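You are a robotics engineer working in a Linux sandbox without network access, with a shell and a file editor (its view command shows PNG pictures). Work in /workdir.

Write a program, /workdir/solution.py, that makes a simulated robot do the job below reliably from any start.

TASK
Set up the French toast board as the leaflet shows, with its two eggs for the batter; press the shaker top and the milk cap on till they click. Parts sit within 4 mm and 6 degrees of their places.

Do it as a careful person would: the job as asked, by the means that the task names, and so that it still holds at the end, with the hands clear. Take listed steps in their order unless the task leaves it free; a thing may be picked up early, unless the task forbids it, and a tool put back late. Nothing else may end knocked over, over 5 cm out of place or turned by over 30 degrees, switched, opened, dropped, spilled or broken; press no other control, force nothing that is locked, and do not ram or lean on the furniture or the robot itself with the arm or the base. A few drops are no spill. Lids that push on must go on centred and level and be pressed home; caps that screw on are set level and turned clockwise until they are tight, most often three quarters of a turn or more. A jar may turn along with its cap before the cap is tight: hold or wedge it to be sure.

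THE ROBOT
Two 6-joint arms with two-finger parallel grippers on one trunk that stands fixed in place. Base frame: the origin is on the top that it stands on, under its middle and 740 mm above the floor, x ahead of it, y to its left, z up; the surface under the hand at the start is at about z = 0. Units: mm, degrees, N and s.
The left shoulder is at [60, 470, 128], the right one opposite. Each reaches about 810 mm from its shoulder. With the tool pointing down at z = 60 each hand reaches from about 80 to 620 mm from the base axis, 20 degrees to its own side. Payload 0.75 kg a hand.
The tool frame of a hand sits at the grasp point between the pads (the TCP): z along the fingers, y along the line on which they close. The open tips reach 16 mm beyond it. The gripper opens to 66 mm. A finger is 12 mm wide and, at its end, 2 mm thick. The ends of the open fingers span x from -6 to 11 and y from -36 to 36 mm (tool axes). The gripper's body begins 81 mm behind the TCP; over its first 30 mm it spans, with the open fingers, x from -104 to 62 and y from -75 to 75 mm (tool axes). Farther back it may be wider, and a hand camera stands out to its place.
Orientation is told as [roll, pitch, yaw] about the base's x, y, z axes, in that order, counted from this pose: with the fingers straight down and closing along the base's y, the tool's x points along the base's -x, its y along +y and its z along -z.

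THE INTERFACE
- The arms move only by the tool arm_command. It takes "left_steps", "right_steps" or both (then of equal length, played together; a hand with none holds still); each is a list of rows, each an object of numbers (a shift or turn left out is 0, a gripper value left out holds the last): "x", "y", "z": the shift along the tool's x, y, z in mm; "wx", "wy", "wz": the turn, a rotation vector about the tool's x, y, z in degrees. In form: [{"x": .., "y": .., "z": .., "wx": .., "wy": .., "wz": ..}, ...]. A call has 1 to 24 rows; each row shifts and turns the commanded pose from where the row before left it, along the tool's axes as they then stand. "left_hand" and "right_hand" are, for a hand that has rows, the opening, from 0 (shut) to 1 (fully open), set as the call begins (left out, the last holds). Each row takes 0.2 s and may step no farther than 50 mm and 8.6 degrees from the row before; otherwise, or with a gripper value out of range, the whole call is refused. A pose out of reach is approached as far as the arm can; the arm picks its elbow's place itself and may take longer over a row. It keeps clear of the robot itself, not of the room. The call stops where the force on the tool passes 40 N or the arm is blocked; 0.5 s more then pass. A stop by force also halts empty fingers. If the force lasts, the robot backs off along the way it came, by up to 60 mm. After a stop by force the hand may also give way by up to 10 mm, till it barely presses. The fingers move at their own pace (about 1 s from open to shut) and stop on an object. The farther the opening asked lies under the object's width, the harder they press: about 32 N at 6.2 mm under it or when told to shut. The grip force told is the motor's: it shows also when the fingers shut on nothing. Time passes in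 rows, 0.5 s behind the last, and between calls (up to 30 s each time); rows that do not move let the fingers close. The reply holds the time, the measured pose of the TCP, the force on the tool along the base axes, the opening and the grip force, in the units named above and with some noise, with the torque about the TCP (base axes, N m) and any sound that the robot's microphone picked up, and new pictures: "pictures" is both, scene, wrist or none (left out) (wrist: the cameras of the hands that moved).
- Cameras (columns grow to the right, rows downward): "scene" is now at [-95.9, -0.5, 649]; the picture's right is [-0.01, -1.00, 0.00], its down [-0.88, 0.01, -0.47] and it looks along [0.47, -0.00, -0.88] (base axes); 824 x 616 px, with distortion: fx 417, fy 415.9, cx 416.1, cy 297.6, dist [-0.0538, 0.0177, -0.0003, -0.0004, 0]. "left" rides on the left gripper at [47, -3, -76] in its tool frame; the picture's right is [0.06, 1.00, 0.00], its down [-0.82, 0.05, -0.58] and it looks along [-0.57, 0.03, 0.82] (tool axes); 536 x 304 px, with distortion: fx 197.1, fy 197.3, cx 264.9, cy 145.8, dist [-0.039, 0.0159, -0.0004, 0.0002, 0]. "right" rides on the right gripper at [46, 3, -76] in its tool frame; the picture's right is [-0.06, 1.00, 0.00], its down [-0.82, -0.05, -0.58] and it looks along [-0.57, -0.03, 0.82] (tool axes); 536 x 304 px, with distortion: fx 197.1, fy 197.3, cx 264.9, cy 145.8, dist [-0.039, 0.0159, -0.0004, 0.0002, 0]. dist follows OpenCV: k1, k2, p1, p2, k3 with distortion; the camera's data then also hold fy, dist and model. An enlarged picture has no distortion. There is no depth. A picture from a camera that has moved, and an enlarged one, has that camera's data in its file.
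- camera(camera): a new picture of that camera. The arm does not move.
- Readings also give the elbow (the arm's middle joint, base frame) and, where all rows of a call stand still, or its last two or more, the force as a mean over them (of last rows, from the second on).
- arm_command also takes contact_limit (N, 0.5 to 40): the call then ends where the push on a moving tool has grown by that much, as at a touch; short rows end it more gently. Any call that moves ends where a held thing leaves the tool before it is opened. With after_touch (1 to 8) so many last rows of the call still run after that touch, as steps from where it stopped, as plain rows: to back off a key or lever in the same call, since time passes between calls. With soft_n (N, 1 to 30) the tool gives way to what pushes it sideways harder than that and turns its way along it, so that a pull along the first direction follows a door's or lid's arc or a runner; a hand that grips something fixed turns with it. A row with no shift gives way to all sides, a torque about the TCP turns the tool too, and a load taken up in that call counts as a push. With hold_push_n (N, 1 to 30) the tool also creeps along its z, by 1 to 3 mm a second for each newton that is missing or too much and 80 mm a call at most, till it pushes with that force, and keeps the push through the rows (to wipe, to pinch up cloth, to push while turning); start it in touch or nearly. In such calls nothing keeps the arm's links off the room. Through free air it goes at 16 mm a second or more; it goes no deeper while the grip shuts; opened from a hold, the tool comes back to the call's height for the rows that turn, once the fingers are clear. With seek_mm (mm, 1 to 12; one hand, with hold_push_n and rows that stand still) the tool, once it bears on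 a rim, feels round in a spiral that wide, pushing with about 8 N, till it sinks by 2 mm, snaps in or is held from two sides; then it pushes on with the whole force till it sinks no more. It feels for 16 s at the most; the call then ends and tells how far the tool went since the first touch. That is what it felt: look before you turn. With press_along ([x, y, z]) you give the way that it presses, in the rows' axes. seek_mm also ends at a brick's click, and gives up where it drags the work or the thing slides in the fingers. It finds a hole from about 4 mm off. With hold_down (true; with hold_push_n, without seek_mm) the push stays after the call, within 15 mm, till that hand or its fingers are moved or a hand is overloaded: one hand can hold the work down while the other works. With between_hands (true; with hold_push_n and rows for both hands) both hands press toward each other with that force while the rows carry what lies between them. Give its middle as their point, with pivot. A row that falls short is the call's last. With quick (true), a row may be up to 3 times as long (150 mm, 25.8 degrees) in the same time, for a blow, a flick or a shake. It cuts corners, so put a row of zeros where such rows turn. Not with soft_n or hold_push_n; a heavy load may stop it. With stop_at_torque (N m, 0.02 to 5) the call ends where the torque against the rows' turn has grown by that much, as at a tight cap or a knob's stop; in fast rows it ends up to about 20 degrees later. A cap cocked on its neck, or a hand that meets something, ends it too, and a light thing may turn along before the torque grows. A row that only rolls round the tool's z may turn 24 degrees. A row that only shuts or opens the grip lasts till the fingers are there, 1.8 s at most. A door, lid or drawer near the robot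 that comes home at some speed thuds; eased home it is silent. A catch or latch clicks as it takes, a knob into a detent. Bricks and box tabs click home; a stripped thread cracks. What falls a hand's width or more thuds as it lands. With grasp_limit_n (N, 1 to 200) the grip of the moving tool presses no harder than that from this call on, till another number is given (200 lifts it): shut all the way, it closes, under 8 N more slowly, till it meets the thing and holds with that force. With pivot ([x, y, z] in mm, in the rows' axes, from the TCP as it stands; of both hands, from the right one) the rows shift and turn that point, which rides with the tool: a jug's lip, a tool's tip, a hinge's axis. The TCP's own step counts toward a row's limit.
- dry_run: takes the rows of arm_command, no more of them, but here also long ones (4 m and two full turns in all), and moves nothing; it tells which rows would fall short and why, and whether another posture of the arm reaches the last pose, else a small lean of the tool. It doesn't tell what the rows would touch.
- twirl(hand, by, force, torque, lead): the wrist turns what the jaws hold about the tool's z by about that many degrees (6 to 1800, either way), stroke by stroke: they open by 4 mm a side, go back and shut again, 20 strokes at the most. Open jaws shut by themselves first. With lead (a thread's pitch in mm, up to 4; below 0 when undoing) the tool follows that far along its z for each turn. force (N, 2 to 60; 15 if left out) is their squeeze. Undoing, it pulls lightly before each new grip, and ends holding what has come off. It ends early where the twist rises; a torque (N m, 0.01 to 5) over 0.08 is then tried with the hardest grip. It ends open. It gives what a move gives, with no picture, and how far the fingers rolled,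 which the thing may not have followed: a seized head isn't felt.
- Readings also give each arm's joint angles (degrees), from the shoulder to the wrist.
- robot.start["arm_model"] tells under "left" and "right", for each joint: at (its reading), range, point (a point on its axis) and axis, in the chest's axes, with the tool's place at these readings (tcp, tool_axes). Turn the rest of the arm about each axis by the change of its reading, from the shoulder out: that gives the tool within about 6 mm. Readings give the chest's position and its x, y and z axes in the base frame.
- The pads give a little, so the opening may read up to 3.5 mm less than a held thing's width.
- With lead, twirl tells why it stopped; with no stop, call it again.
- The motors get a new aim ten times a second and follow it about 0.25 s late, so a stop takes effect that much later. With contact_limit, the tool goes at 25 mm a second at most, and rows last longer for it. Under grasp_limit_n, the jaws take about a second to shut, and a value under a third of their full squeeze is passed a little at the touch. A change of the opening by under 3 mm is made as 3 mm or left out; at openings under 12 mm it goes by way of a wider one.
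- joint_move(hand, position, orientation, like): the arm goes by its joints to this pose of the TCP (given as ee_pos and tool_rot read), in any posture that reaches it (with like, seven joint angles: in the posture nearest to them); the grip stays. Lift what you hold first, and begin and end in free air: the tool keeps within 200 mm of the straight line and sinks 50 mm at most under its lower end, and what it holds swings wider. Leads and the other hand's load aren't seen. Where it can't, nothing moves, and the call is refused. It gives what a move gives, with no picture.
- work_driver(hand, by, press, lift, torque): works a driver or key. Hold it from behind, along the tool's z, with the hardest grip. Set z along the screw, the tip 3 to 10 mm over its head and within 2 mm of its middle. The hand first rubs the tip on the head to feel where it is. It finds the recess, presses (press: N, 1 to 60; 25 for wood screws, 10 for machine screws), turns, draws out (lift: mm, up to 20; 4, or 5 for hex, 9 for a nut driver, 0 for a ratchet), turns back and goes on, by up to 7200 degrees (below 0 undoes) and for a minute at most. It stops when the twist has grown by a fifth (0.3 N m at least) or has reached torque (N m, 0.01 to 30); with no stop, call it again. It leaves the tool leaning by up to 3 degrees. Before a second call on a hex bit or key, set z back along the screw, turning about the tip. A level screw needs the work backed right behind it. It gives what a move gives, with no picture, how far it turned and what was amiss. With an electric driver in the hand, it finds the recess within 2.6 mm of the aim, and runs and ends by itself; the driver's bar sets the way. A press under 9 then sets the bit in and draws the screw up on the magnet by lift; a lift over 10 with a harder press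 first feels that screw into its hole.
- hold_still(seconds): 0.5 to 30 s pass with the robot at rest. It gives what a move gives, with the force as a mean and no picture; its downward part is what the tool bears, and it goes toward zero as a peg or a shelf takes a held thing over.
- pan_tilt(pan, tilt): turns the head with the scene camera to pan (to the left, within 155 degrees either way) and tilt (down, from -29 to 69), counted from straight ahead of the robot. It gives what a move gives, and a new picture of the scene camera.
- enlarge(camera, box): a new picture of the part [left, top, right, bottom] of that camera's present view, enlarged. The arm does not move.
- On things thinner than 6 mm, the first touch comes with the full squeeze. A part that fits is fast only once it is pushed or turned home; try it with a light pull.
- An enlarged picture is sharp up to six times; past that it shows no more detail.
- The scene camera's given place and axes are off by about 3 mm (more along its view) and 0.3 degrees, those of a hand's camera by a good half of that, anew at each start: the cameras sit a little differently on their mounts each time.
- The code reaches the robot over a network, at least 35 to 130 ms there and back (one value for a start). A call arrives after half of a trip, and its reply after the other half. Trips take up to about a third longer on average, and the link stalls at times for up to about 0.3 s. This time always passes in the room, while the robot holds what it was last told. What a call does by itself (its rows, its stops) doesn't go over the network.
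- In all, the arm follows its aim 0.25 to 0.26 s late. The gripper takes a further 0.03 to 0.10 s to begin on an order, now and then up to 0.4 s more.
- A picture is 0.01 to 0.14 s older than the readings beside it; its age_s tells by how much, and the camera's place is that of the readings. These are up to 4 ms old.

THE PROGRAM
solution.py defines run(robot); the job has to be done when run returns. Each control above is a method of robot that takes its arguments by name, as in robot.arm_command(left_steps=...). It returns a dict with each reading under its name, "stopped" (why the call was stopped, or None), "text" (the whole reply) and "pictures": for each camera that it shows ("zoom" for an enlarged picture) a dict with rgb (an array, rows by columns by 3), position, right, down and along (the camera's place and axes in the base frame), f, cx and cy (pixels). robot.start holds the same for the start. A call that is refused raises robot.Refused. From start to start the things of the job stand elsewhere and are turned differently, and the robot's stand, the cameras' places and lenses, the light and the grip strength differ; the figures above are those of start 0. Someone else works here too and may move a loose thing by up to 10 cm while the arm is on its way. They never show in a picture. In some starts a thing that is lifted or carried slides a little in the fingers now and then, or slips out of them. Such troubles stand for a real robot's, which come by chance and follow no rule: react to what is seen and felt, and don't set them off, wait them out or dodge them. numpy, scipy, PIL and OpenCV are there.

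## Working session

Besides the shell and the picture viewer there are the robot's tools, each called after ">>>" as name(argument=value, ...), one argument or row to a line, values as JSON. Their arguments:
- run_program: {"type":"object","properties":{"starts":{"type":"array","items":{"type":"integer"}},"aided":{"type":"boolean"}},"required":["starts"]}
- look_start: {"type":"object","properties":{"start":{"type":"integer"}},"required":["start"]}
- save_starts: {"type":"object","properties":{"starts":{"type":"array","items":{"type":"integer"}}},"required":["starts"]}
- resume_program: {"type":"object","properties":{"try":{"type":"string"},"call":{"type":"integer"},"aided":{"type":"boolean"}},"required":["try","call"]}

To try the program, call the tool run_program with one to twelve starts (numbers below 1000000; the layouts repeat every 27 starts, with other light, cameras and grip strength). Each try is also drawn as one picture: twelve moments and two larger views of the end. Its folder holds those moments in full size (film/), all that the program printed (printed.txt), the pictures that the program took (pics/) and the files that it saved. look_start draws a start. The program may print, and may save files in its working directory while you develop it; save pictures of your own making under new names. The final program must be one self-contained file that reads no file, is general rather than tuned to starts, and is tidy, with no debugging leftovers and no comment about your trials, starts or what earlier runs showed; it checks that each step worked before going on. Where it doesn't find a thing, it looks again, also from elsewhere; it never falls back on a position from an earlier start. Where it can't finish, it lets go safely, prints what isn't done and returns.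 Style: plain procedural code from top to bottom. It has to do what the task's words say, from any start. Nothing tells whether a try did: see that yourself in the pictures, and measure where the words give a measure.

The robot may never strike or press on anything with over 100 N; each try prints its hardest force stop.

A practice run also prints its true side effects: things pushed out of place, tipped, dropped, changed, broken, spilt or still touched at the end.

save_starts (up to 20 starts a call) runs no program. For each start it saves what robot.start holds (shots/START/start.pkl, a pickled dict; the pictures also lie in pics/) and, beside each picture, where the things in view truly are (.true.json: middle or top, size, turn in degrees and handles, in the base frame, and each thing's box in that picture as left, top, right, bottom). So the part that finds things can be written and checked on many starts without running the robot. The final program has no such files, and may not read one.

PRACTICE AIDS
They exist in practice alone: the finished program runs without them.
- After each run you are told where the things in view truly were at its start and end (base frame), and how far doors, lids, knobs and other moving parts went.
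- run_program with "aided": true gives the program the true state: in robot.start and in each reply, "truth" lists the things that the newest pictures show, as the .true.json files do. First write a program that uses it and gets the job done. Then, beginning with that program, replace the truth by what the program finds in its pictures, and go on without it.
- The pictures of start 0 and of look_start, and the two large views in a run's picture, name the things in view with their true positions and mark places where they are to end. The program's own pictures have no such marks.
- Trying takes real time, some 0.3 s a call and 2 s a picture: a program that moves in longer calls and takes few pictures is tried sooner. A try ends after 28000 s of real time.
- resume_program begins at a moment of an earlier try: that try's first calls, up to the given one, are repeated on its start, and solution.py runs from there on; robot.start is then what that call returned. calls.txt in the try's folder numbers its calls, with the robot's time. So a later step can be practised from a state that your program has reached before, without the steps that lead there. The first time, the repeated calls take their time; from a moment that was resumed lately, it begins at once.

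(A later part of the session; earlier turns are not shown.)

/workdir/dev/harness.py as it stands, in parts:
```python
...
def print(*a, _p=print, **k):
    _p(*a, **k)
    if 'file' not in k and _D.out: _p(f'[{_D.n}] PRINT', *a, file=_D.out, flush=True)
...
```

```bash
cd /workdir/dev; cat src/7_*.py; cat harness.py
```

```text
# Keeping clear. The room is a map of heights, and hands come and go from above.

CELL, CORNER, MAP_SIZE = 2.5, np.array([-400, -900]), np.array([520, 720])
MARGINS = (2.5, 7.5, 15)
MAST = shape(blocks=[lathe((48, 0), (48, 45), at=(45, 0)), box((-200, 75), (-32, 32), (0, 900))])
# The arms stay out of the room behind the board, where the leaflet leans, and beside the right arm
BEHIND = shape(blocks=[np.vstack([box((0, 350), (-270, 270), (0,)), box((160, 350), (-270, 270), (280,))])])
BESIDE = shape(blocks=[box((-390, 880), (-890, -597), (0, 900))])


def cells(points):
    return np.clip(np.round((points[..., :2] - CORNER) / CELL).astype(int), 0, MAP_SIZE - 1)


def height_at(heights, points):
    return heights[tuple(cells(points).T)]


def relief(bodies):
    heights = np.zeros(MAP_SIZE, np.float32)
    for form, frame in bodies:
        for solid in form.solids:
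            corners = cells(apply(frame, solid.points))
            window = tuple(slice(low, high + 1) for low, high in zip(corners.min(0), corners.max(0)))
            spots = np.moveaxis(np.mgrid[window], 0, -1) * CELL + CORNER
            planes = solid.planes @ inverse(frame)
            upward = planes[:, 2] > 0
            levels = -(spots @ planes[:, :2].T + planes[:, 3]) / np.where(upward, planes[:, 2] + 1e-6, planes[:, 2] - 1e-6)
            top, bottom = levels[..., upward].min(-1), levels[..., ~upward].max(-1)
            heights[window] = np.maximum(heights[window], np.where(top > bottom, top, 0))
    return heights


def obstacles(job, but=None):
    """Height maps of all but this thing, widened by each of the margins."""
    far_edge = max(apply(job.board.pose, BOARD.points)[:, 0].max() + 20, 490)
    fixed = [(MAST, np.eye(4)), (BESIDE, np.eye(4)), (BEHIND, pose([far_edge, job.board.pose[1, 3], 0]))]
    heights = relief(known_bodies(job, but) + fixed + [arm_bodies(arm)[0] for arm in job.arms])
    sizes = [2 * round(margin / CELL) + 1 for margin in MARGINS]
    return [cv2.dilate(heights, cv2.getStructuringElement(cv2.MORPH_ELLIPSE, (size, size))) for size in sizes]


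def wire(solids, spacing):
    """Points spread over the edges of these convex sets of points."""
    points = []
    for corners in solids:
        for a, b, _ in corners[ConvexHull(corners).simplices][:, [[0, 1, 2], [1, 2, 0], [2, 0, 1]]].reshape(-1, 3, 3):
            points.append(np.linspace(a, b, int(np.linalg.norm(b - a) / spacing * 2) + 2))
    points = np.vstack(points)
    return points[np.unique(points // spacing, axis=0, return_index=True)[1]]


BODY_WIRE = wire(GRIPPER_BODY, 10)
LINK_WIRES = [wire([solid.points for solid in link.solids], 25) for link in (UPPER_ARM, FOREARM)]


def hand_wire(*gaps):
    """Points on the fingers at these openings."""
    solids = [finger for gap in gaps for finger in fingers(gap)]
    return np.vstack([*solids, wire(solids, 4)])


def within_limits(joints):
    return ((joints > LIMITS[:, 0]) & (joints < LIMITS[:, 1])).all()


def room_at(arm, joints, cloud, maps, above):
    """By how many of the margins the arm keeps clear, with the cloud this far above things."""
    if not within_limits(joints):
        return 0
    upper, fore, _ = links(arm, joints + arm.errors[:6])
    tool = true_tool(arm, joints, arm.errors)
    points = np.vstack([apply(tool, cloud) - [0, 0, above], apply(tool, BODY_WIRE) - [0, 0, above + 5],
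                        apply(upper, LINK_WIRES[0]), apply(fore, LINK_WIRES[1])])
    at = tuple(cells(points).T)
    return sum((heights[at] < points[:, 2]).all() for heights in maps)


def strain(arm, tool, cloud, maps):
    """How awkward it is to come straight down to this tool pose; infinite if it can't be done."""
    joints = joints_for(arm, tool)
    room = room_at(arm, joints, cloud, maps, 0.5)
    if not room or not room_at(arm, joints_for(arm, raised(tool, 60)), cloud, maps, 0.5):
        return np.inf
    spare = np.minimum(joints - LIMITS[:, 0], LIMITS[:, 1] - joints)
    return (tilt(-tool[:3, 2]) / 40) ** 2 + (3, 1, 0)[room - 1] + np.exp(-spare / 15).sum() * 2


def way_in(arm, tool, cloud, maps):
    """A pose above this one between which and its park the arm can swing, or None."""
    park = joints_for(arm, arm.park)
    for height in range(50, 200, 20):
        above = raised(tool, height)
        path = np.linspace(park, joints_for(arm, above), 20)
        if all(room_at(arm, joints, cloud, maps, 25) >= (2 if k > 18 else 1) for k, joints in enumerate(path)):
            return above
    return None


def way_across(arm, start, end, cloud, maps, may_tumble):
    """A clear path for the loaded tool from above the start to above the end, or None."""
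    for by_joints in (False, True)[:1 + may_tumble]:
        for lift, drop in sorted(product(range(30, 200, 20), repeat=2), key=sum):
            ends = raised(start, lift), raised(end, drop)
            first, last = (joints_for(arm, tool) for tool in ends)
            path = straight(*ends)
            if by_joints:
                path = [true_tool(arm, first + share * (last - first), arm.errors)
                        for share in eased(np.abs(last - first).max() / 2.5)]
            joints = np.array([first, *(joints_for(arm, tool) for tool in path)])
            if np.abs(np.diff(joints, axis=0)).max() > 15:
                break
            if all(room_at(arm, angles, cloud, maps, 18) >= 2 for angles in joints):
                return [ends[0], *path]
    return None


def move_options(job, sort, origin, seat, grips, cloud, maps):
    """The arms, grips and turns at the seat that can be had, the easiest and best turned first."""
    options = []
    for arm in job.arms:
        strains = {}
        for grip in grips:
            first = strain(arm, origin @ grip, cloud, maps)
            for yaw in range(0, 360, 15 if sort.spins else sort.period) if first < np.inf else ():
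                end = seat @ yawed(yaw) @ grip
                key = (end.round(1) + 0).tobytes()
                if key not in strains:
                    strains[key] = strain(arm, end, cloud, maps)
                wrong = min(yaw % sort.period, -yaw % sort.period) if sort.period else 0
                swept = np.abs(joints_for(arm, end) - joints_for(arm, origin @ grip))[3:].max()
                options.append((first + strains[key] + swept / 100 + 8 * (wrong > 0) + wrong / 5, arm, grip, yaw))
    return [option[1:] for option in sorted(options, key=lambda option: option[0]) if option[0] < np.inf]


def in_place(frame, seat):
    """Whether a thing with this pose sits on this seat, however it is turned about its own axis."""
    offset = inverse(seat) @ frame
    return np.linalg.norm(offset[:2, 3]) < 3.7 and abs(offset[2, 3]) < 4 and tilt(offset[:3, 2]) < 6


def plan_move(job, thing, origin, seat):
    """The arm, grip and ways that bring the thing from this pose to this seat, or None."""
    form = thing.kind.form
    maps = obstacles(job, thing)
    load = wire([solid.points for solid in form.solids] + [form.points], 8)
    for (width, grips), spare in product(thing.kind.holds, (22, 11)):
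        gap = min(max(width, 10) + spare, 66)
        cloud = hand_wire(gap, (gap + width) / 2, width)
        options = move_options(job, thing.kind, origin, seat, grips, cloud, maps)
        for arm, grip, yaw in options[:30] + options[30::len(options) // 60 + 1]:
            start, goal = origin @ grip, seat @ yawed(yaw)
            come = way_in(arm, start, cloud, np.maximum(maps, relief([(form, origin)])))
            leave = way_in(arm, goal @ grip, cloud, np.maximum(maps, relief([(form, goal)])))
            if come is not None and leave is not None:
                if in_place(origin, seat):
                    across = straight(raised(start, 2), raised(goal @ grip, 2))
                    across *= all(room_at(arm, joints_for(arm, tool), cloud, maps, 0) for tool in across)
                else:
                    across = way_across(arm, start, goal @ grip, np.vstack([cloud, apply(inverse(grip), load)]),
                                        maps, tilt(origin[:3, 2]) > 45)
                if across:
                    return Record(arm=arm, grip=grip, width=width, gap=gap, origin=origin, goal=goal,
                                  come=come, across=across, leave=leave)
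    return None


def plan_relay(job, thing, seat):
    """A move to a free spot on the table from where the thing can be brought to this seat, or None."""
    sort, origin = thing.kind, thing.pose
    lean = sort.rests[0][0]
    heights = obstacles(job, thing)[-1]
    spots = [pose(spot) @ resting(sort, lean, yaw) for spot in box(range(140, 470, 40), range(-200, 201, 40), (0,))
             for yaw in (range(0, 360, 45) if lean else (heading(seat),))]
    spots = [spot for spot in spots if not height_at(heights, apply(spot, sort.form.points)).any()]
    for spot in sorted(spots, key=lambda spot: np.linalg.norm(apply(spot, sort.mark) - [250, 0, 0]))[:40]:
        onward = plan_move(job, thing, spot, seat)
        plan = onward and plan_move(job, thing, origin, spot)
        if plan:
            return plan
    return None


def plan_press(job, lid):
    """The arm and the pose in the lid's frame at which its shut fingers bear on the lid, or None."""
    maps, cloud = obstacles(job, lid), hand_wire(0)
    options = [(strain(arm, lid.pose @ grip, cloud, maps), arm, grip)
               for arm in job.arms for grip in round_grips(lid.kind.form.points[:, 2].max(), 0)]
    for cost, arm, grip in sorted(options, key=lambda option: option[0]):
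        come = way_in(arm, lid.pose @ grip, cloud, maps) if cost < np.inf else None
        if come is not None:
            return Record(arm=arm, grip=grip, come=come)
    return None




# ---- development harness ----
import sys as _sys, time as _time, pickle as _pickle
_sys.path.insert(0, '/workdir/dev')
np.set_printoptions(linewidth=220, suppress=True, precision=2)
_D = Record(out=None, job=None, n=0, t0=_time.time(), truth=[], pic=0)
def dbg(*a): print(f"[{_D.n}]", *a, file=_D.out, flush=True)
class _Log:
    def __init__(s, robot):
        s._r = robot; s.start = robot.start; s.Refused = robot.Refused; s._f = open('log.pkl', 'wb'); s._put('start', {}, robot.start)
    def _put(s, name, kw, r):
        q = dict(r); q['pictures'] = {c: {k: v for k, v in p.items() if k != 'rgb'} for c, p in r['pictures'].items()}
        _pickle.dump((_D.n, name, kw, q), s._f); s._f.flush()
        if r['pictures']: _D.truth = r.get('truth', []); _D.pic += 1
        if r.get('stopped'): dbg('STOPPED', r['stopped'])
        for k in r:
            if 'sound' in k or 'heard' in k or 'click' in k: dbg('SOUND', r[k], 'F', r['left_wrist_force'], r['right_wrist_force'])
    def __getattr__(s, name):
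        def call(**kw):
            _D.n += 1
            r = getattr(s._r, name)(**kw); s._put(name, kw, r); return r
        return call
_TN = {'board': 'station board', 'tub': 'dipping tub', 'vanilla': 'vanilla bottle', 'cap': 'milk bottle cap', 'shaker': 'square cinnamon shaker', 'milk': 'small milk bottle', 'egg': 'white egg', 'fork': 'beating fork', 'top': 'shaker top', 'tray': 'tray'}
_MID = {'board': 36, 'tub': 38.5, 'vanilla': 44.5, 'cap': 6.2, 'shaker': 39.5, 'milk': 55, 'egg': 28, 'fork': 88, 'top': 8.2, 'tray': 6}
def _truth(thing):
    c = apply(thing.pose, [0, 0, _MID[thing.name]]); ts = [t for t in _D.truth if _TN[thing.name] in t['name'] and 'centre' in t]
    if not ts: return ''
    t = min(ts, key=lambda t: np.linalg.norm(c - t['centre']))
    return f"| e-t {(c - t['centre']).round(1)} yaw {t.get('yaw')} tilt {t.get('tilt')} z {t.get('foot_top_z')[0]}"
def _overlay(tag, views, bodies, others):
    ims = []
    for v in views:
        im = np.clip(v.image - 25, 0, 255).astype(np.uint8)
        P, n = edge_points(v, bodies, others, 6)
        if len(P):
            uv = project(v, P); r, g = edge_offsets(v, uv, n, 2); ok = (np.abs(r) < 1.2) & (alignment(v.grain, uv, n) > 0.1)
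            for (a, b), k in zip(uv, ok): cv2.circle(im, (int(a * 16), int(b * 16)), 14, (0, 255, 255) if k else (255, 0, 255), -1, cv2.LINE_AA, 4)
        ims.append(cv2.resize(im, (int(im.shape[1] * 400 / im.shape[0]), 400), interpolation=cv2.INTER_AREA if im.shape[0] > 400 else cv2.INTER_CUBIC))
    cv2.imwrite(f'o{_D.n:04d}_{tag}.jpg', np.hstack(ims)[..., ::-1], [1, 88])
def _wrap(name):
    def deco(f):
        g = globals()[name]; globals()[name] = lambda *a, **k: f(g, *a, **k)
    return deco
@_wrap('match')
def _(g, views, bodies, others, pivot, spread):
    f = _D.fit = g(views, bodies, others, pivot, spread)
    _overlay('cal' if spread.shape[1] > 6 else 'fit', views, [(s, getattr(f, 'change', np.eye(4)) @ T) for s, T in bodies], others)
    f.twist = spread @ f.amounts if f.count else None
    return f
@_wrap('fit_thing')
def _(g, job, thing, guess, views, *a, **k):
    r = g(job, thing, guess, views, *a, **k); f = _D.fit; t = Record(name=thing.name, pose=r.pose)
    dbg('  fit', _sys._getframe(2).f_code.co_name, thing.name, len(views), f'share {r.share:.2f} n {f.count} d', None if f.twist is None else f.twist.round(1), r.pose[:3, 3].round(1), f'yaw {heading(r.pose):.1f} tilt {tilt(r.pose[:3,2]):.1f}', _truth(t))
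    return r
@_wrap('hand_view')
def _(g, job, arm, *a, **k):
    v = g(job, arm, *a, **k); f = _D.fit
    dbg('  cal', arm.name, f'share {f.share:.2f} n {f.count} d', None if f.twist is None else f.twist.round(1), 'off', arm.errors[:6].round(1))
    return v
@_wrap('has_moved')
def _(g, job, thing, views):
    sc = agreement(views, [body(thing)], known_bodies(job, thing) + robot_bodies(job)); _D.hm.append(f'{thing.name[:3]} {sc.mean() if len(sc) else 0:.2f}/{len(sc)}')
    return len(sc) > 20 and sc.mean() < 0.15
@_wrap('survey')
def _(g, job):
    _D.hm = []; g(job); dbg('SURVEY', *_D.hm)
    for p in job.parts:
        if p.tried and p.pose is not None and seat_pose(p) is not None and (p is _D.part or not is_seated(p)):
            dbg('SEAT', p.name, twist_of(inverse(seat_pose(p)) @ p.pose, np.zeros(3)).round(1), is_seated(p), p.clicked)
_D.part = None
@_wrap('plan_move')
def _(g, job, thing, origin, *a, **k):
    t = _time.time(); p = g(job, thing, origin, *a, **k); _D.part = thing
    dbg('PLAN', thing.name, None if p is None else f"{p.arm.name} gap {p.gap} tilt {tilt(-(origin @ p.grip)[:3,2]):.0f} q {joints_for(p.arm, origin @ p.grip).round()} -> {joints_for(p.arm, p.goal @ p.grip).round()}", f'{_time.time()-t:.1f}s total {_time.time()-_D.t0:.0f}s pics {_D.pic}')
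    _D.goal = None if p is None else p.goal
    return p
@_wrap('follow')
def _(g, job, arm, path, *a, **k):
    r = g(job, arm, path, *a, **k); T = tool_pose(arm)
    if arm.held is None: dbg('    go', len(path), 'miss', twist_of(T @ inverse(path[-1]), path[-1][:3, 3]).round(1), f'z {T[2,3]:.1f} F', np.array(r[arm.name + '_wrist_force']))
    else: dbg('    go', len(path), 'part-goal', twist_of(T @ arm.held @ inverse(_D.goal), _D.goal[:3, 3]).round(1), 'F', np.array(r[arm.name + '_wrist_force']), 'gap', arm.gap)
    return r
@_wrap('lower')
def _(g, *a):
    h = g(*a); dbg('  LOWER', round(h, 1)); return h
@_wrap('set_fingers')
def _(g, job, arm, *a, **k):
    r = g(job, arm, *a, **k); dbg('  fingers', a, 'gap', arm.gap, 'force', r[arm.name + '_grasp_force']); return r
@_wrap('share_out')
def _(g, job):
    _pickle.dump(dict(n=_D.n, job={k: v for k, v in vars(job).items() if k not in ('robot', 'arms', 'things', 'parts', 'board')},
        items=[{k: v for k, v in vars(x).items() if k not in ('kind', 'base', 'seat', 'entry')} for x in job.arms + job.things]), open(f'state{_D.n}.pkl', 'wb'))
    g(job)
def print(*a, _p=print, **k):
    _p(*a, **k)
    if 'file' not in k and _D.out: _p(f'[{_D.n}] PRINT', *a, file=_D.out, flush=True)
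@_wrap('run')
def _(g, robot):
    _D.out = open('debug.txt', 'w')
    try:
        if robot.start['time'] > 0:
            path = open('/workdir/dev/resume.txt').read().strip(); st = _pickle.load(open(path, 'rb')); _D.n = st['n']
            job = make_job(_Log(robot)); vars(job).update(st['job'])
            for a, b in zip(job.arms + job.things, st['items']): vars(a).update(b)
            dbg('RESUMED', path, [p.name for p in work(job)])
        else: g(_Log(robot))
    finally: dbg('END', f'{_time.time()-_D.t0:.0f}s pics {_D.pic}')
```

```bash
cd /workdir/dev; cat src/8_*.py
```

```text
# Looking with the hands

def look_at_board(job, arm):
    """Finds the arm's errors from views of the board in several postures."""
    maps, cloud = obstacles(job), hand_wire(66)
    middle = apply(job.board.pose, [0, 0, BOARD_TOP])
    outward = np.degrees(np.arctan2(*(middle - arm.shoulder)[1::-1]))
    for swivel, slant in ((0, 10), (45, 25), (-45, 25)):
        attitude = turn([0, 0, outward + swivel]) @ turn([0, -slant, 0]) @ DOWN
        for distance in (150, 180, 210):
            tool = pose(middle - distance * attitude @ unit(np.array([-0.3, 0, 1])), attitude)
            above = way_in(arm, tool, cloud, maps)
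            if above is not None:
                swing(job, arm, joints_for(arm, above))
                hand_view(job, arm)
                park(job, arm)
                break


def look_from_elsewhere(job):
    """Searches with the hands' cameras for the things that the scene camera doesn't show."""
    for arm in job.arms:
        for angle, reach in ((0, 220), (30, 300), (60, 330), (75, 220)):
            missing = [thing for thing in job.things if thing.pose is None]
            if missing:
                tool = pose(arm.shoulder) @ yawed(-arm.side * angle) @ pose([reach, 0, 140], DOWN)
                swing(job, arm, joints_for(arm, tool))
                view = hand_view(job, arm)
                for thing in missing:
                    search(job, thing, [view], False)
        park(job, arm)


def spot(job, arm, thing):
    """Makes sure with the hand's camera where the resting thing is."""
    fit = fit_thing(job, thing, thing.pose, [hand_view(job, arm, thing)], 3, 2.5, 0.5 + thing.lean / 3, 2)
    if fit.share < 0.6:
        thing.pose = None
        raise Setback(f"the {thing.name} is not where it was")
    thing.pose = fit.pose


def check_hold(job, arm, thing):
    """Measures with both cameras how the thing sits in the fingers."""
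    views = [hand_view(job, arm, thing)]
    guess = tool_pose(arm) @ arm.held
    views.append(close_view(job, thing, guess))
    spin = 3 if thing.kind.period else 0.01
    fit = fit_thing(job, thing, guess, views, 2.5, 3, 3, spin)
    if fit.share < 0.75:
        slid = fit_thing(job, thing, guess, views, 6, 9, 10, 3 * spin)
        fit = max(fit, fit_thing(job, thing, slid.pose, views, 2.5, 3, 3, spin), key=lambda fit: fit.share)
    if fit.share < 0.5:
        raise Setback(f"the {thing.name} is not in the hand as it should be")
    arm.held = inverse(tool_pose(arm)) @ fit.pose


# Moving things

def height_over(arm, tool):
    return (tool_pose(arm) - tool)[2, 3]


def lower(job, arm, tool):
    """Feels the way straight down toward this pose till the hand bears; gives how far above it that is."""
    heights, sags = [height_over(arm, tool)], [arm.sag]
    while heights[-1] > -6:
        patience = 2 if heights[-1] < 2 else 4
        if len(heights) > patience and heights[-1 - patience] - heights[-1] < 0.5 * patience:
            arm.sag = sags[-1 - patience]
            break
        follow(job, arm, [raised(tool, heights[-1] - depth) for depth in (1.5, 3)], 0.5)
        heights.append(height_over(arm, tool))
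        sags.append(arm.sag)
    follow(job, arm, [raised(tool, heights[-1])], 0)
    return heights[-1]


def pick(job, thing, plan):
    arm = plan.arm
    set_fingers(job, arm, plan.gap)
    swing(job, arm, joints_for(arm, plan.come))
    spot(job, arm, thing)
    glide(job, arm, raised(thing.pose @ plan.grip, 45))
    settle(job, arm, raised(thing.pose @ plan.grip, 42), 1.5)
    spot(job, arm, thing)
    glide(job, arm, raised(thing.pose @ plan.grip, 3), 4, contact_limit=14)
    spot(job, arm, thing)
    settle(job, arm, thing.pose @ plan.grip, 1)
    held = inverse(tool_pose(arm)) @ thing.pose
    set_fingers(job, arm, 0, thing.kind.squeeze)
    if not max(plan.width - 5, 0.5) < arm.gap < plan.width + 1.5:
        raise Setback(f"the fingers haven't closed on the {thing.name} alone")
    arm.held, arm.least_gap = held, arm.gap / 3
    plan.origin, thing.pose, thing.lean = thing.pose, None, 9


def tip_in(job, arm, seat):
    """Dips a corner of the square foot into its hole, draws it against the walls, and rights it."""
    way = job.board.pose[:3, :3] @ [1, -1, 0]
    corner = seat[:3, 3] + 20.8 * way

    def tool(shift, depth, lean):
        twist = [*(shift * way[:2]), BOARD_TOP - HOLE_FLOOR - depth, *(lean * unit(np.cross([0, 0, 1], way)))]
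        return motion(np.array(twist), corner) @ seat @ inverse(arm.held)

    glide(job, arm, tool(-3, -8, 12), 8)
    for depth in (-4, 0, 3.2):
        settle(job, arm, tool(-3, depth, 12), 1)
    follow(job, arm, straight(tool(-3, 3.2, 12), tool(3, 3.2, 12), 2)
           + between(tool(3, 3.2, 12), tool(3, 5, 0), eased(8)), 0)


def put(job, thing, plan):
    arm = plan.arm
    glide(job, arm, plan.across[0], 10)
    follow(job, arm, plan.across[1:])
    if in_place(plan.origin, plan.goal):
        lower(job, arm, plan.goal @ inverse(arm.held))
        return
    check_hold(job, arm, thing)
    for _ in range(3):
        glide(job, arm, raised(plan.goal, thing.entry + 13) @ inverse(arm.held), 8)
        settle(job, arm, raised(plan.goal, thing.entry + 11) @ inverse(arm.held), 2)
        check_hold(job, arm, thing)
        if thing.name == "shaker":
            tip_in(job, arm, plan.goal)
        if lower(job, arm, plan.goal @ inverse(arm.held)) < thing.entry - 4:
            return
    raise Setback(f"the {thing.name} doesn't go in")


def put_back(job, plan):
    arm = plan.arm
    nearest = min(range(len(plan.across)), key=lambda k: np.abs(plan.across[k] - tool_pose(arm)).max())
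    glide(job, arm, plan.across[nearest], 10)
    follow(job, arm, plan.across[nearest::-1])
    glide(job, arm, raised(plan.origin, 20) @ inverse(arm.held), 8)
    lower(job, arm, plan.origin @ inverse(arm.held))


def let_go(job, thing, plan):
    arm = plan.arm
    thing.pose, arm.held = tool_pose(arm) @ arm.held, None
    set_fingers(job, arm, plan.gap)


def withdraw(job, arm, thing):
    """Lifts the empty hand straight out of the things, looks back at this one, and parks."""
    above = way_in(arm, tool_pose(arm), hand_wire(arm.gap), obstacles(job))
    glide(job, arm, raised(tool_pose(arm), 120) if above is None else above, 10)
    thing.glimpses = [hand_view(job, arm, thing)]
    park(job, arm)


def measure(job, thing):
    """Finds where the thing has come to rest, from the scene camera and the hand's last view."""
    fit = fit_thing(job, thing, thing.pose, [close_view(job, thing, thing.pose), *thing.glimpses], 2.5, 2.5, 2.5, 3)
    if fit.share > 0.5:
        thing.pose, thing.lean, thing.glimpses = fit.pose, 0.2, []
    else:
        thing.pose, thing.lean = None, 9


def move(job, thing):
    seat = seat_pose(thing)
    plan = plan_move(job, thing, thing.pose, seat) or plan_relay(job, thing, seat)
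    if plan is None:
        raise Setback(f"there is no way to bring the {thing.name} to its place")
    arm, clicks = plan.arm, job.clicks
    try:
        pick(job, thing, plan)
        put(job, thing, plan)
    except (Setback, job.robot.Refused):
        if arm.held is not None:
            put_back(job, plan)
            let_go(job, thing, plan)
        arm.held = None
        set_fingers(job, arm, plan.gap)
        withdraw(job, arm, thing)
        raise
    thing.tried, thing.clicked = True, job.clicks > clicks
    let_go(job, thing, plan)
    glide(job, arm, plan.leave, 10)
    thing.glimpses = [hand_view(job, arm, thing)]
    park(job, arm)
    measure(job, thing)


def press(job, lid):
    """Pushes with shut fingers straight down on the lid, ever harder, till it clicks."""
    plan = plan_press(job, lid)
    if plan is None:
        raise Setback(f"there is no way to press the {lid.name}")
    arm, clicks = plan.arm, job.clicks
    set_fingers(job, arm, 0, 20)
    try:
        swing(job, arm, joints_for(arm, plan.come))
        glide(job, arm, raised(lid.pose @ plan.grip, 40))
        spot(job, arm, lid)
        tool = lid.pose @ plan.grip
        glide(job, arm, raised(tool, 12), 8)
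        settle(job, arm, raised(tool, 10), 1.5)
        if lower(job, arm, tool) < -4:
            raise Setback(f"the fingers have missed the {lid.name}")
        rest = arm.sag
        rates = [true_tool(arm, arm.joints + nudge, arm.errors) - tool_pose(arm) for nudge in np.eye(6) / 100]
        give = -np.degrees(np.degrees(100 * np.array(rates)[:, 2, 3]) / STIFFNESS)
        for _ in range(24):
            arm.sag = arm.sag + 2.5 * give
            reply = follow(job, arm, [raised(tool, height_over(arm, tool))], 0.5)
            if job.clicks > clicks or reply[f"{arm.name}_wrist_force"][2] > 37 or height_over(arm, tool) < -12:
                break
        arm.sag = rest
        follow(job, arm, [raised(tool, height_over(arm, tool) + 2)], 0)
    finally:
        lid.clicked = job.clicks > clicks
        withdraw(job, arm, lid)
    measure(job, lid)


# The job

# The leaflet's steps: the part, what it sits on, its place there, and how deep it goes in
LEAFLET = [
    *(("tub", "board", (*at, HOLE_FLOOR), 14) for at in OVALS),
    *(("egg", "board", (*at, HOLE_FLOOR), 14) for at in EGG_HOLES),
    ("milk", "board", (*MILK_HOLE, HOLE_FLOOR), 14),
    ("cap", "milk", (0, 0, 101.3), 9),
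    ("shaker", "board", (*SQUARE_HOLE, HOLE_FLOOR), 14),
    ("top", "shaker", (0, 0, 67), 12),
    ("vanilla", "board", (*VANILLA_HOLE, HOLE_FLOOR), 14),
    ("fork", "board", (*TUBE, BOARD_TOP), 42),
]


def make_job(robot):
    job = Record(robot=robot, level=np.eye(4), clicks=0, parts=[],
                 arms=[make_arm("left", 1, [200, 560, 260]), make_arm("right", -1, [250, -480, 300])])
    job.things = [Record(name=name, kind=KINDS[name], pose=None, tried=False, lean=0.2, glimpses=[]) for name in ("board", "tray", "tray")]
    job.board = job.things[0]
    for name, on, place, entry in LEAFLET:
        base = next(thing for thing in job.things + job.parts if thing.name == on)
        job.parts.append(Record(name=name, kind=KINDS[name], pose=None, base=base, seat=pose(place), entry=entry,
                                tried=False, clicked=False, attempts=0, lean=0.2, glimpses=[]))
    job.things += sorted(job.parts, key=lambda part: list(KINDS).index(part.name))
    return job


def share_out(job):
    """Gives each of two like parts the nearer of their places."""
    for one, other in zip(job.parts, job.parts[1:]):
        if one.name == other.name and one.pose is not None and other.pose is not None:
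            ways = np.sqrt([[np.linalg.norm((part.pose - seat_pose(owner))[:3, 3]) for owner in (one, other)]
                            for part in (one, other)])
            if ways[0, 1] + ways[1, 0] < ways[0, 0] + ways[1, 1]:
                one.pose, one.lean, other.pose, other.lean = other.pose, other.lean, one.pose, one.lean


def is_seated(part):
    if part.pose is None or seat_pose(part) is None:
        return False
    period, spin = part.kind.period, heading(inverse(seat_pose(part)) @ part.pose)
    wrong = abs((spin + period / 2) % period - period / 2) if period else 0
    return in_place(part.pose, seat_pose(part)) and (wrong < 5 or part.kind.spins and part.attempts > 4)


def is_done(job, part):
    return is_seated(part) and (part.clicked or part.base is job.board)


def work(job):
    """Takes the steps in their order, each till it is done; gives the parts that aren't."""
    while True:
        share_out(job)
        todo = [part for part in job.parts if not is_done(job, part)]
        if not todo or todo[0].attempts == 6:
            return todo
        part = todo[0]
        part.attempts += 1
        try:
            if part.pose is None or job.board.pose is None:
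                look_from_elsewhere(job)
                continue
            (press if is_seated(part) else move)(job, part)
        except (Setback, job.robot.Refused) as trouble:
            print(f"Setback: {trouble}")
        survey(job)


def run(robot):
    job = make_job(robot)
    read(job, robot.start)
    for arm in job.arms:
        park(job, arm)
    job.whole = robot.pan_tilt(pan=0, tilt=54)["pictures"]["scene"]
    survey(job)
    if job.board.pose is None:
        look_from_elsewhere(job)
    if job.board.pose is None:
        print("Nothing is done: the board was not found.")
        return
    for arm in job.arms:
        look_at_board(job, arm)
    look_from_elsewhere(job)
    left = work(job)
    print("Not done: " + ", ".join(part.name for part in left) if left else "The board is set up.")
```

```bash
cd /workdir/dev; cat ed.py replay.py sum.sh part.sh testplan.py; ls ../runs | tail -8; grep -n "fork" ../runs/019_start9/debug.txt | grep -v PLAN | head -30
```

```text
def sub(f,a,b,n=1):
    import glob
    f=glob.glob(f'/workdir/dev/src/{f}_*.py')[0] if isinstance(f,int) else f'/workdir/dev/{f}'
    s=open(f).read(); assert s.count(a)>=1,(f,a); open(f,'w').write(s.replace(a,b) if n==0 else s.replace(a,b,n))
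import sys,pickle,json,glob,time,os
sys.path.insert(0,'/workdir/dev')
from parts1 import true_pose
exec(''.join(open(f).read() for f in sorted(glob.glob('/workdir/dev/src/[1-8]_*.py'))))
np.set_printoptions(linewidth=200, suppress=True, precision=2)
def load(run):
    f=open(f'/workdir/runs/{run}/log.pkl','rb'); L={}
    while True:
        try: n,name,kw,r=pickle.load(f); L[n]=(name,kw,r)
        except EOFError: return L
def view_of(run,L,n,corr=np.eye(4)):
    p=dict(L[n][2]['pictures']['zoom']); p['rgb']=cv2.imread(sorted(glob.glob(f'/workdir/runs/{run}/pics/*_zoom.png'),key=lambda f:int(f.split('/')[-1].split('_')[0]))[sum(L[k][0]=='enlarge' for k in L if k<n)])[...,::-1]
    return make_view(p,corr)
def draw(v,P,col=(0,255,255),im=None):
    im=np.clip(v.image-25,0,255).astype(np.uint8)[...,::-1].copy() if im is None else im
    for a,b in project(v,np.array(P,float)): cv2.circle(im,(int(a*16),int(b*16)),14,col,-1,cv2.LINE_AA,4)
    return im
#!/bin/bash
# sum.sh run [from] [to]
awk -F'[][]' -v a=${2:-0} -v b=${3:-99999} '$2>=a && $2<=b' /workdir/runs/$1/debug.txt | grep -E "PLAN|SEAT|LOWER|SOUND|PRINT|STOP|END" | sed 's/  */ /g; s/ total [0-9]*s pics [0-9]*//' | cut -c1-130 | grep -v "PLAN.*None" | uniq | head -n 60
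#!/bin/bash
awk -F'[][]' -v a=$2 -v b=$3 '$2>=a && $2<=b' /workdir/runs/$1/debug.txt | grep -vE "${4:-fit search}" | sed 's/  */ /g; s/\[ /[/g; s/ off \[.*//' | cut -c1-175 | head -n 70
import sys,pickle,json,glob,time
sys.path.insert(0,'/workdir/dev')
from parts1 import true_pose
exec(''.join(open(f).read() for f in sorted(glob.glob('/workdir/dev/src/[1-7]_*.py'))))
np.set_printoptions(linewidth=200, suppress=True, precision=2)
NAMES={'station board':'board','egg tray':'tray','milk and spice tray':'tray','dipping tub':'tub','vanilla bottle':'vanilla','milk bottle cap':'cap','square cinnamon shaker':'shaker','small milk bottle':'milk','white egg':'egg','beating fork':'fork','shaker top':'top'}
def layout(s):
    tr=json.load(open(glob.glob(f'/workdir/shots/{s}/pics/*scene.true.json')[0])); tr=tr if isinstance(tr,list) else tr['things']
    job=Record(arms=[make_arm('left',1,[200,560,260]),make_arm('right',-1,[250,-480,300])])
    job.things=[Record(name=NAMES[t['name']],kind=KINDS[NAMES[t['name']]],pose=true_pose(t)) for t in tr if t['name'] in NAMES]
    job.board=job.things[0]
    for a in job.arms: a.joints=joints_for(a,a.park); a.gap=66
    return job
def steps_of(job):
    B=job.things[0].pose; by=lambda n:[t for t in job.things if t.name==n]
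    steps=[]
    for n,ats in (('tub',OVALS),('egg',EGG_HOLES)):
        ps=[B@pose([*a,16]) for a in ats]; th=by(n)
        if sum(((t.pose-p)[:2,3]**2).sum()**.25 for t,p in zip(th,ps))>sum(((t.pose-p)[:2,3]**2).sum()**.25 for t,p in zip(th[::-1],ps)): th=th[::-1]
        steps+=list(zip(th,ps))
    for n,a,z in (('milk',MILK_HOLE,16),('cap',MILK_HOLE,117),('shaker',SQUARE_HOLE,16),('top',SQUARE_HOLE,83),('vanilla',VANILLA_HOLE,16),('fork',TUBE,30)): steps.append((by(n)[0],B@pose([*a,z])))
    return steps
if __name__=='__main__':
  for s in eval(sys.argv[1]):
    job=layout(s); t0=time.time(); line=[]
    for t,p in steps_of(job):
        for rep in range(3):
            pl=plan_move(job,t,t.pose,p)
            if pl is None:
                pl=plan_relay(job,t,p)
                if pl is None: line.append(t.name[:4]+':NONE'); break
                line.append(f'RELAY{pl.goal[:2,3].round()}{pl.arm.name[0]}'); t.pose=pl.goal; continue
            line.append(f"{t.name[:4]}:{pl.arm.name[0]}{tilt(-(t.pose@pl.grip)[:3,2]):.0f}"+(f"/{tilt(-(pl.goal@pl.grip)[:3,2]):.0f}" if t.name=='fork' else '')+('!' if pl.gap<pl.width+20 else '')); t.pose=pl.goal
            if not t.kind.period or round(heading(inverse(p)@pl.goal))%t.kind.period==0: break
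        t.pose=p
    print(s,round(heading(job.board.pose)),*line,round(time.time()-t0),flush=True)
016_start9
017_start3
017_start9
018_start9
019_start13
019_start20
019_start3
019_start9
36:[33]   fit search fork 1 share 0.52 n 419 d [ 0.9  0.3  0.4  0.   0.  -2.2] [294.  440.2  11.7] yaw 94.6 tilt 90.0 | e-t [11.1  3.5 -6.4] yaw 175.0 tilt 90 z 9.0
37:[33]   fit search fork 1 share 0.71 n 418 d [ 0.2 -0.7 -0.4  0.   0.   0.1] [294.1 439.5  11.3] yaw -5.5 tilt 90.0 | e-t [11.3  2.8 -6.8] yaw 175.0 tilt 90 z 9.0
38:[34]   fit search fork 1 share 0.65 n 424 d [-0.1 -1.1  0.3  0.   0.  -2. ] [289.9 435.8  18.3] yaw 91.4 tilt 90.0 | e-t [ 7.2 -0.9  0.2] yaw 175.0 tilt 90 z 9.0
39:[34]   fit search fork 1 share 0.85 n 422 d [ 0.3  0.4 -0.4 -0.   0.  -0. ] [290.2 436.2  17.8] yaw -5.3 tilt 90.0 | e-t [ 7.5 -0.5 -0.2] yaw 175.0 tilt 90 z 9.0
521:[573]   fit spot fork 1 share 0.87 n 39 d [-2.7 -0.   0.3 -0.   0.  -0.3] [287.7 436.2  18.1] yaw -5.5 tilt 90.0 | e-t [ 4.5 -0.5  0. ] yaw 175.0 tilt 90 z 9.0
526:[578]   fit spot fork 1 share 0.89 n 43 d [-0.2 -0.4  0.3 -0.   0.   0. ] [287.5 435.7  18.3] yaw -5.0 tilt 90.0 | e-t [ 4.4 -0.9  0.3] yaw 175.0 tilt 90 z 9.0
529:[581]   fit spot fork 1 share 0.84 n 63 d [-0.2 -2.1  0.5 -0.1  0.   0.1] [287.2 433.6  18.7] yaw -4.3 tilt 89.9 | e-t [ 4.2 -3.   0.9] yaw 175.0 tilt 90 z 9.0
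538:[597]   fit check_hold fork 2 share 0.59 n 240 d [ 0.7 -0.6 -1.6  0.6  0.1 -5.2] [ 265.7 -177.8  138.3] yaw 109.9 tilt 0.7 | e-t [ 3.6 -0.8  2.3] yaw -78.0 tilt 1 z 136.0
539:[597]   fit check_hold fork 2 share 0.77 n 229 d [  0.5  -0.5  -2.3   0.3   0.3 -13.4] [ 265.3 -178.   137.6] yaw 101.8 tilt 0.4 | e-t [ 3.5 -0.5  1.6] yaw -78.0 tilt 1 z 136.0
540:[597]   fit check_hold fork 2 share 0.77 n 229 d [-0.   0.  -0.   0.   0.  -0.1] [ 265.3 -178.   137.6] yaw 101.7 tilt 0.4 | e-t [ 3.5 -0.5  1.6] yaw -78.0 tilt 1 z 136.0
544:[602]   fit check_hold fork 2 share 0.73 n 180 d [ 0.   0.3 -0.3  0.  -0.5 -0.2] [ 268.3 -178.6   84.6] yaw 115.4 tilt 0.5 | e-t [ 3.7 -0.1  2.6] yaw -64.0 tilt 0 z 82.0
545:[602]   fit check_hold fork 2 share 0.74 n 176 d [ 0.1  0.4 -0.2  0.1 -0.5 -0.2] [ 268.3 -178.5   84.7] yaw 115.3 tilt 0.5 | e-t [ 3.7 -0.1  2.7] yaw -64.0 tilt 0 z 82.0
546:[602]   fit check_hold fork 2 share 0.75 n 176 d [ 0.   0.1  0.1  0.  -0.  -0. ] [ 268.4 -178.5   84.7] yaw 115.3 tilt 0.6 | e-t [ 3.6 -0.   2.7] yaw -64.0 tilt 0 z 82.0
571:[628]   fit measure fork 2 share 0.47 n 391 d [ 0.8  2.5  0.   0.3 -1.2 -0.2] [ 267.6 -174.6   32.6] yaw 115.4 tilt 1.1 | e-t [ 4.1 -1.2  2.5] yaw -75.0 tilt 0 z 30.0
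572:[632]   fit survey fork 2 share 0.44 n 376 d [ 0.5  1.8  0.3 -1.  -0.2  3.8] [ 267.7 -176.6   30.6] yaw -90.7 tilt 1.0 | e-t [ 4.4 -1.1  0.6] yaw -75.0 tilt 0 z 30.0
573:[633]   fit search fork 2 share 0.19 n 188 d [ 2.7 -1.3  0.5 -0.2 -1.4  3.7] [48.4 23.1  8.9] yaw -6.1 tilt 91.4 | e-t [-302.1  206.1 -111.3] yaw -75.0 tilt 0 z 30.0
574:[634]   fit search fork 2 share 0.22 n 180 d [ 0.6 -0.2  0.1 -0.6 -1.6 10.5] [46.6 29.6 15.4] yaw -14.4 tilt 91.6 | e-t [-304.3  202.1 -105.1] yaw -75.0 tilt 0 z 30.0
575:[635]   fit search fork 2 share 0.42 n 266 d [-2.7 -1.2 -2.8  1.7 29.   3.3] [ 501.3 -245.5   18.1] yaw 178.4 tilt 93.7 | e-t [ 246.1 -159.  -105.7] yaw -75.0 tilt 0 z 30.0
576:[635]   fit search fork 2 share 0.41 n 292 d [-0.  -0.2  0.1 -1.3  4.7  0.4] [ 501.2 -245.7   17.4] yaw -179.0 tilt 92.9 | e-t [ 246.2 -159.2 -105. ] yaw -75.0 tilt 0 z 30.0
577:[636]   fit search fork 2 share 0.62 n 84 d [-4.3 -1.  -4.6  3.3  2.2 -0.4] [ 513.9 -251.1    5.3] yaw 123.6 tilt 93.4 | e-t [ 254.4 -164.9 -117.9] yaw -75.0 tilt 0 z 30.0
578:[636]   fit search fork 2 share 0.59 n 108 d [-0.1 -0.3  0.1 -0.7 -0.5 -0.4] [ 514.  -251.3    4.9] yaw 2.7 tilt 92.7 | e-t [ 254.  -165.2 -117.3] yaw -75.0 tilt 0 z 30.0
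579:[637]   fit search fork 2 share 0.21 n 345 d [-3.9  1.4 -4.   1.  27.   0.5] [542.  408.4   3.1] yaw 178.1 tilt 89.8 | e-t [ 275.3  494.4 -114.5] yaw -75.0 tilt 0 z 30.0
580:[638]   fit search fork 2 share 0.36 n 338 d [-0.9  2.1 -0.4  4.  27.8 -1.7] [522.7 223.5   5.9] yaw 170.9 tilt 88.8 | e-t [ 270.2  484.8 -110.2] yaw -75.0 tilt 0 z 30.0
581:[639]   fit search fork 2 share 0.19 n 350 d [-3.8  1.5 -3.9  0.8 24.1  0. ] [536.4 408.4   9.8] yaw 178.1 tilt 89.6 | e-t [ 269.   494.6 -107.6] yaw -75.0 tilt 0 z 30.0
584:[642]   fit search fork 1 share 0.34 n 92 d [ 0.4  2.7 -2.2 -0.2 -3.  -2.2] [424.1 230.9  11.5] yaw -5.0 tilt 93.0 | e-t [  73.7  414.2 -111.1] yaw -75.0 tilt 0 z 30.0
585:[642]   fit search fork 1 share 0.32 n 81 d [ 0.2  0.5 -0.  -0.1 -0.2 -2. ] [452.2 403.2  11.5] yaw -35.4 tilt 90.2 | e-t [ 105.1  603.2 -106.8] yaw -75.0 tilt 0 z 30.0
586:[642]   fit search fork 1 share 0.27 n 91 d [ 0.5  1.3 -0.   0.1  0.2 -1.3] [428.7 407.6  17.8] yaw 141.7 tilt 89.8 | e-t [ 81.3 606.5 -99.9] yaw -75.0 tilt 0 z 30.0
587:[642]   fit search fork 1 share 0.29 n 101 d [ 0.5  2.3 -1.9 -0.2  2.2  0.8] [420.9 234.4  14.5] yaw -175.2 tilt 87.9 | e-t [  71.   421.8 -100.2] yaw -75.0 tilt 0 z 30.0
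588:[642]   fit search fork 1 share 0.14 n 56 d [-0.2 -0.2 -0.2 -0.1 -0.6  1. ] [588.3 415.1   7.6] yaw -10.6 tilt 90.6 | e-t [ 238.3  602.2 -111.4] yaw -75.0 tilt 0 z 30.0
589:[642]   fit search fork 1 share 0.32 n 62 d [0.2 0.1 0.2 0.2 0.9 0.4] [579.6 415.   13.5] yaw 170.1 tilt 89.1 | e-t [ 229.8  603.  -103.2] yaw -75.0 tilt 0 z 30.0
```

```bash
cd /workdir/dev; ls ../runs/019_start9/o062[0-9]* ../runs/019_start9/o063[0-3]*; rm -f a.png; python -c "
import cv2,numpy as np
a=cv2.imread('/workdir/runs/019_start9/o0628_fit.jpg'); print(a.shape); cv2.imwrite('a.png',a)"
```

```text
../runs/019_start9/o0626_cal.jpg
../runs/019_start9/o0628_fit.jpg
../runs/019_start9/o0632_fit.jpg
../runs/019_start9/o0633_fit.jpg
(400, 1237, 3)
```

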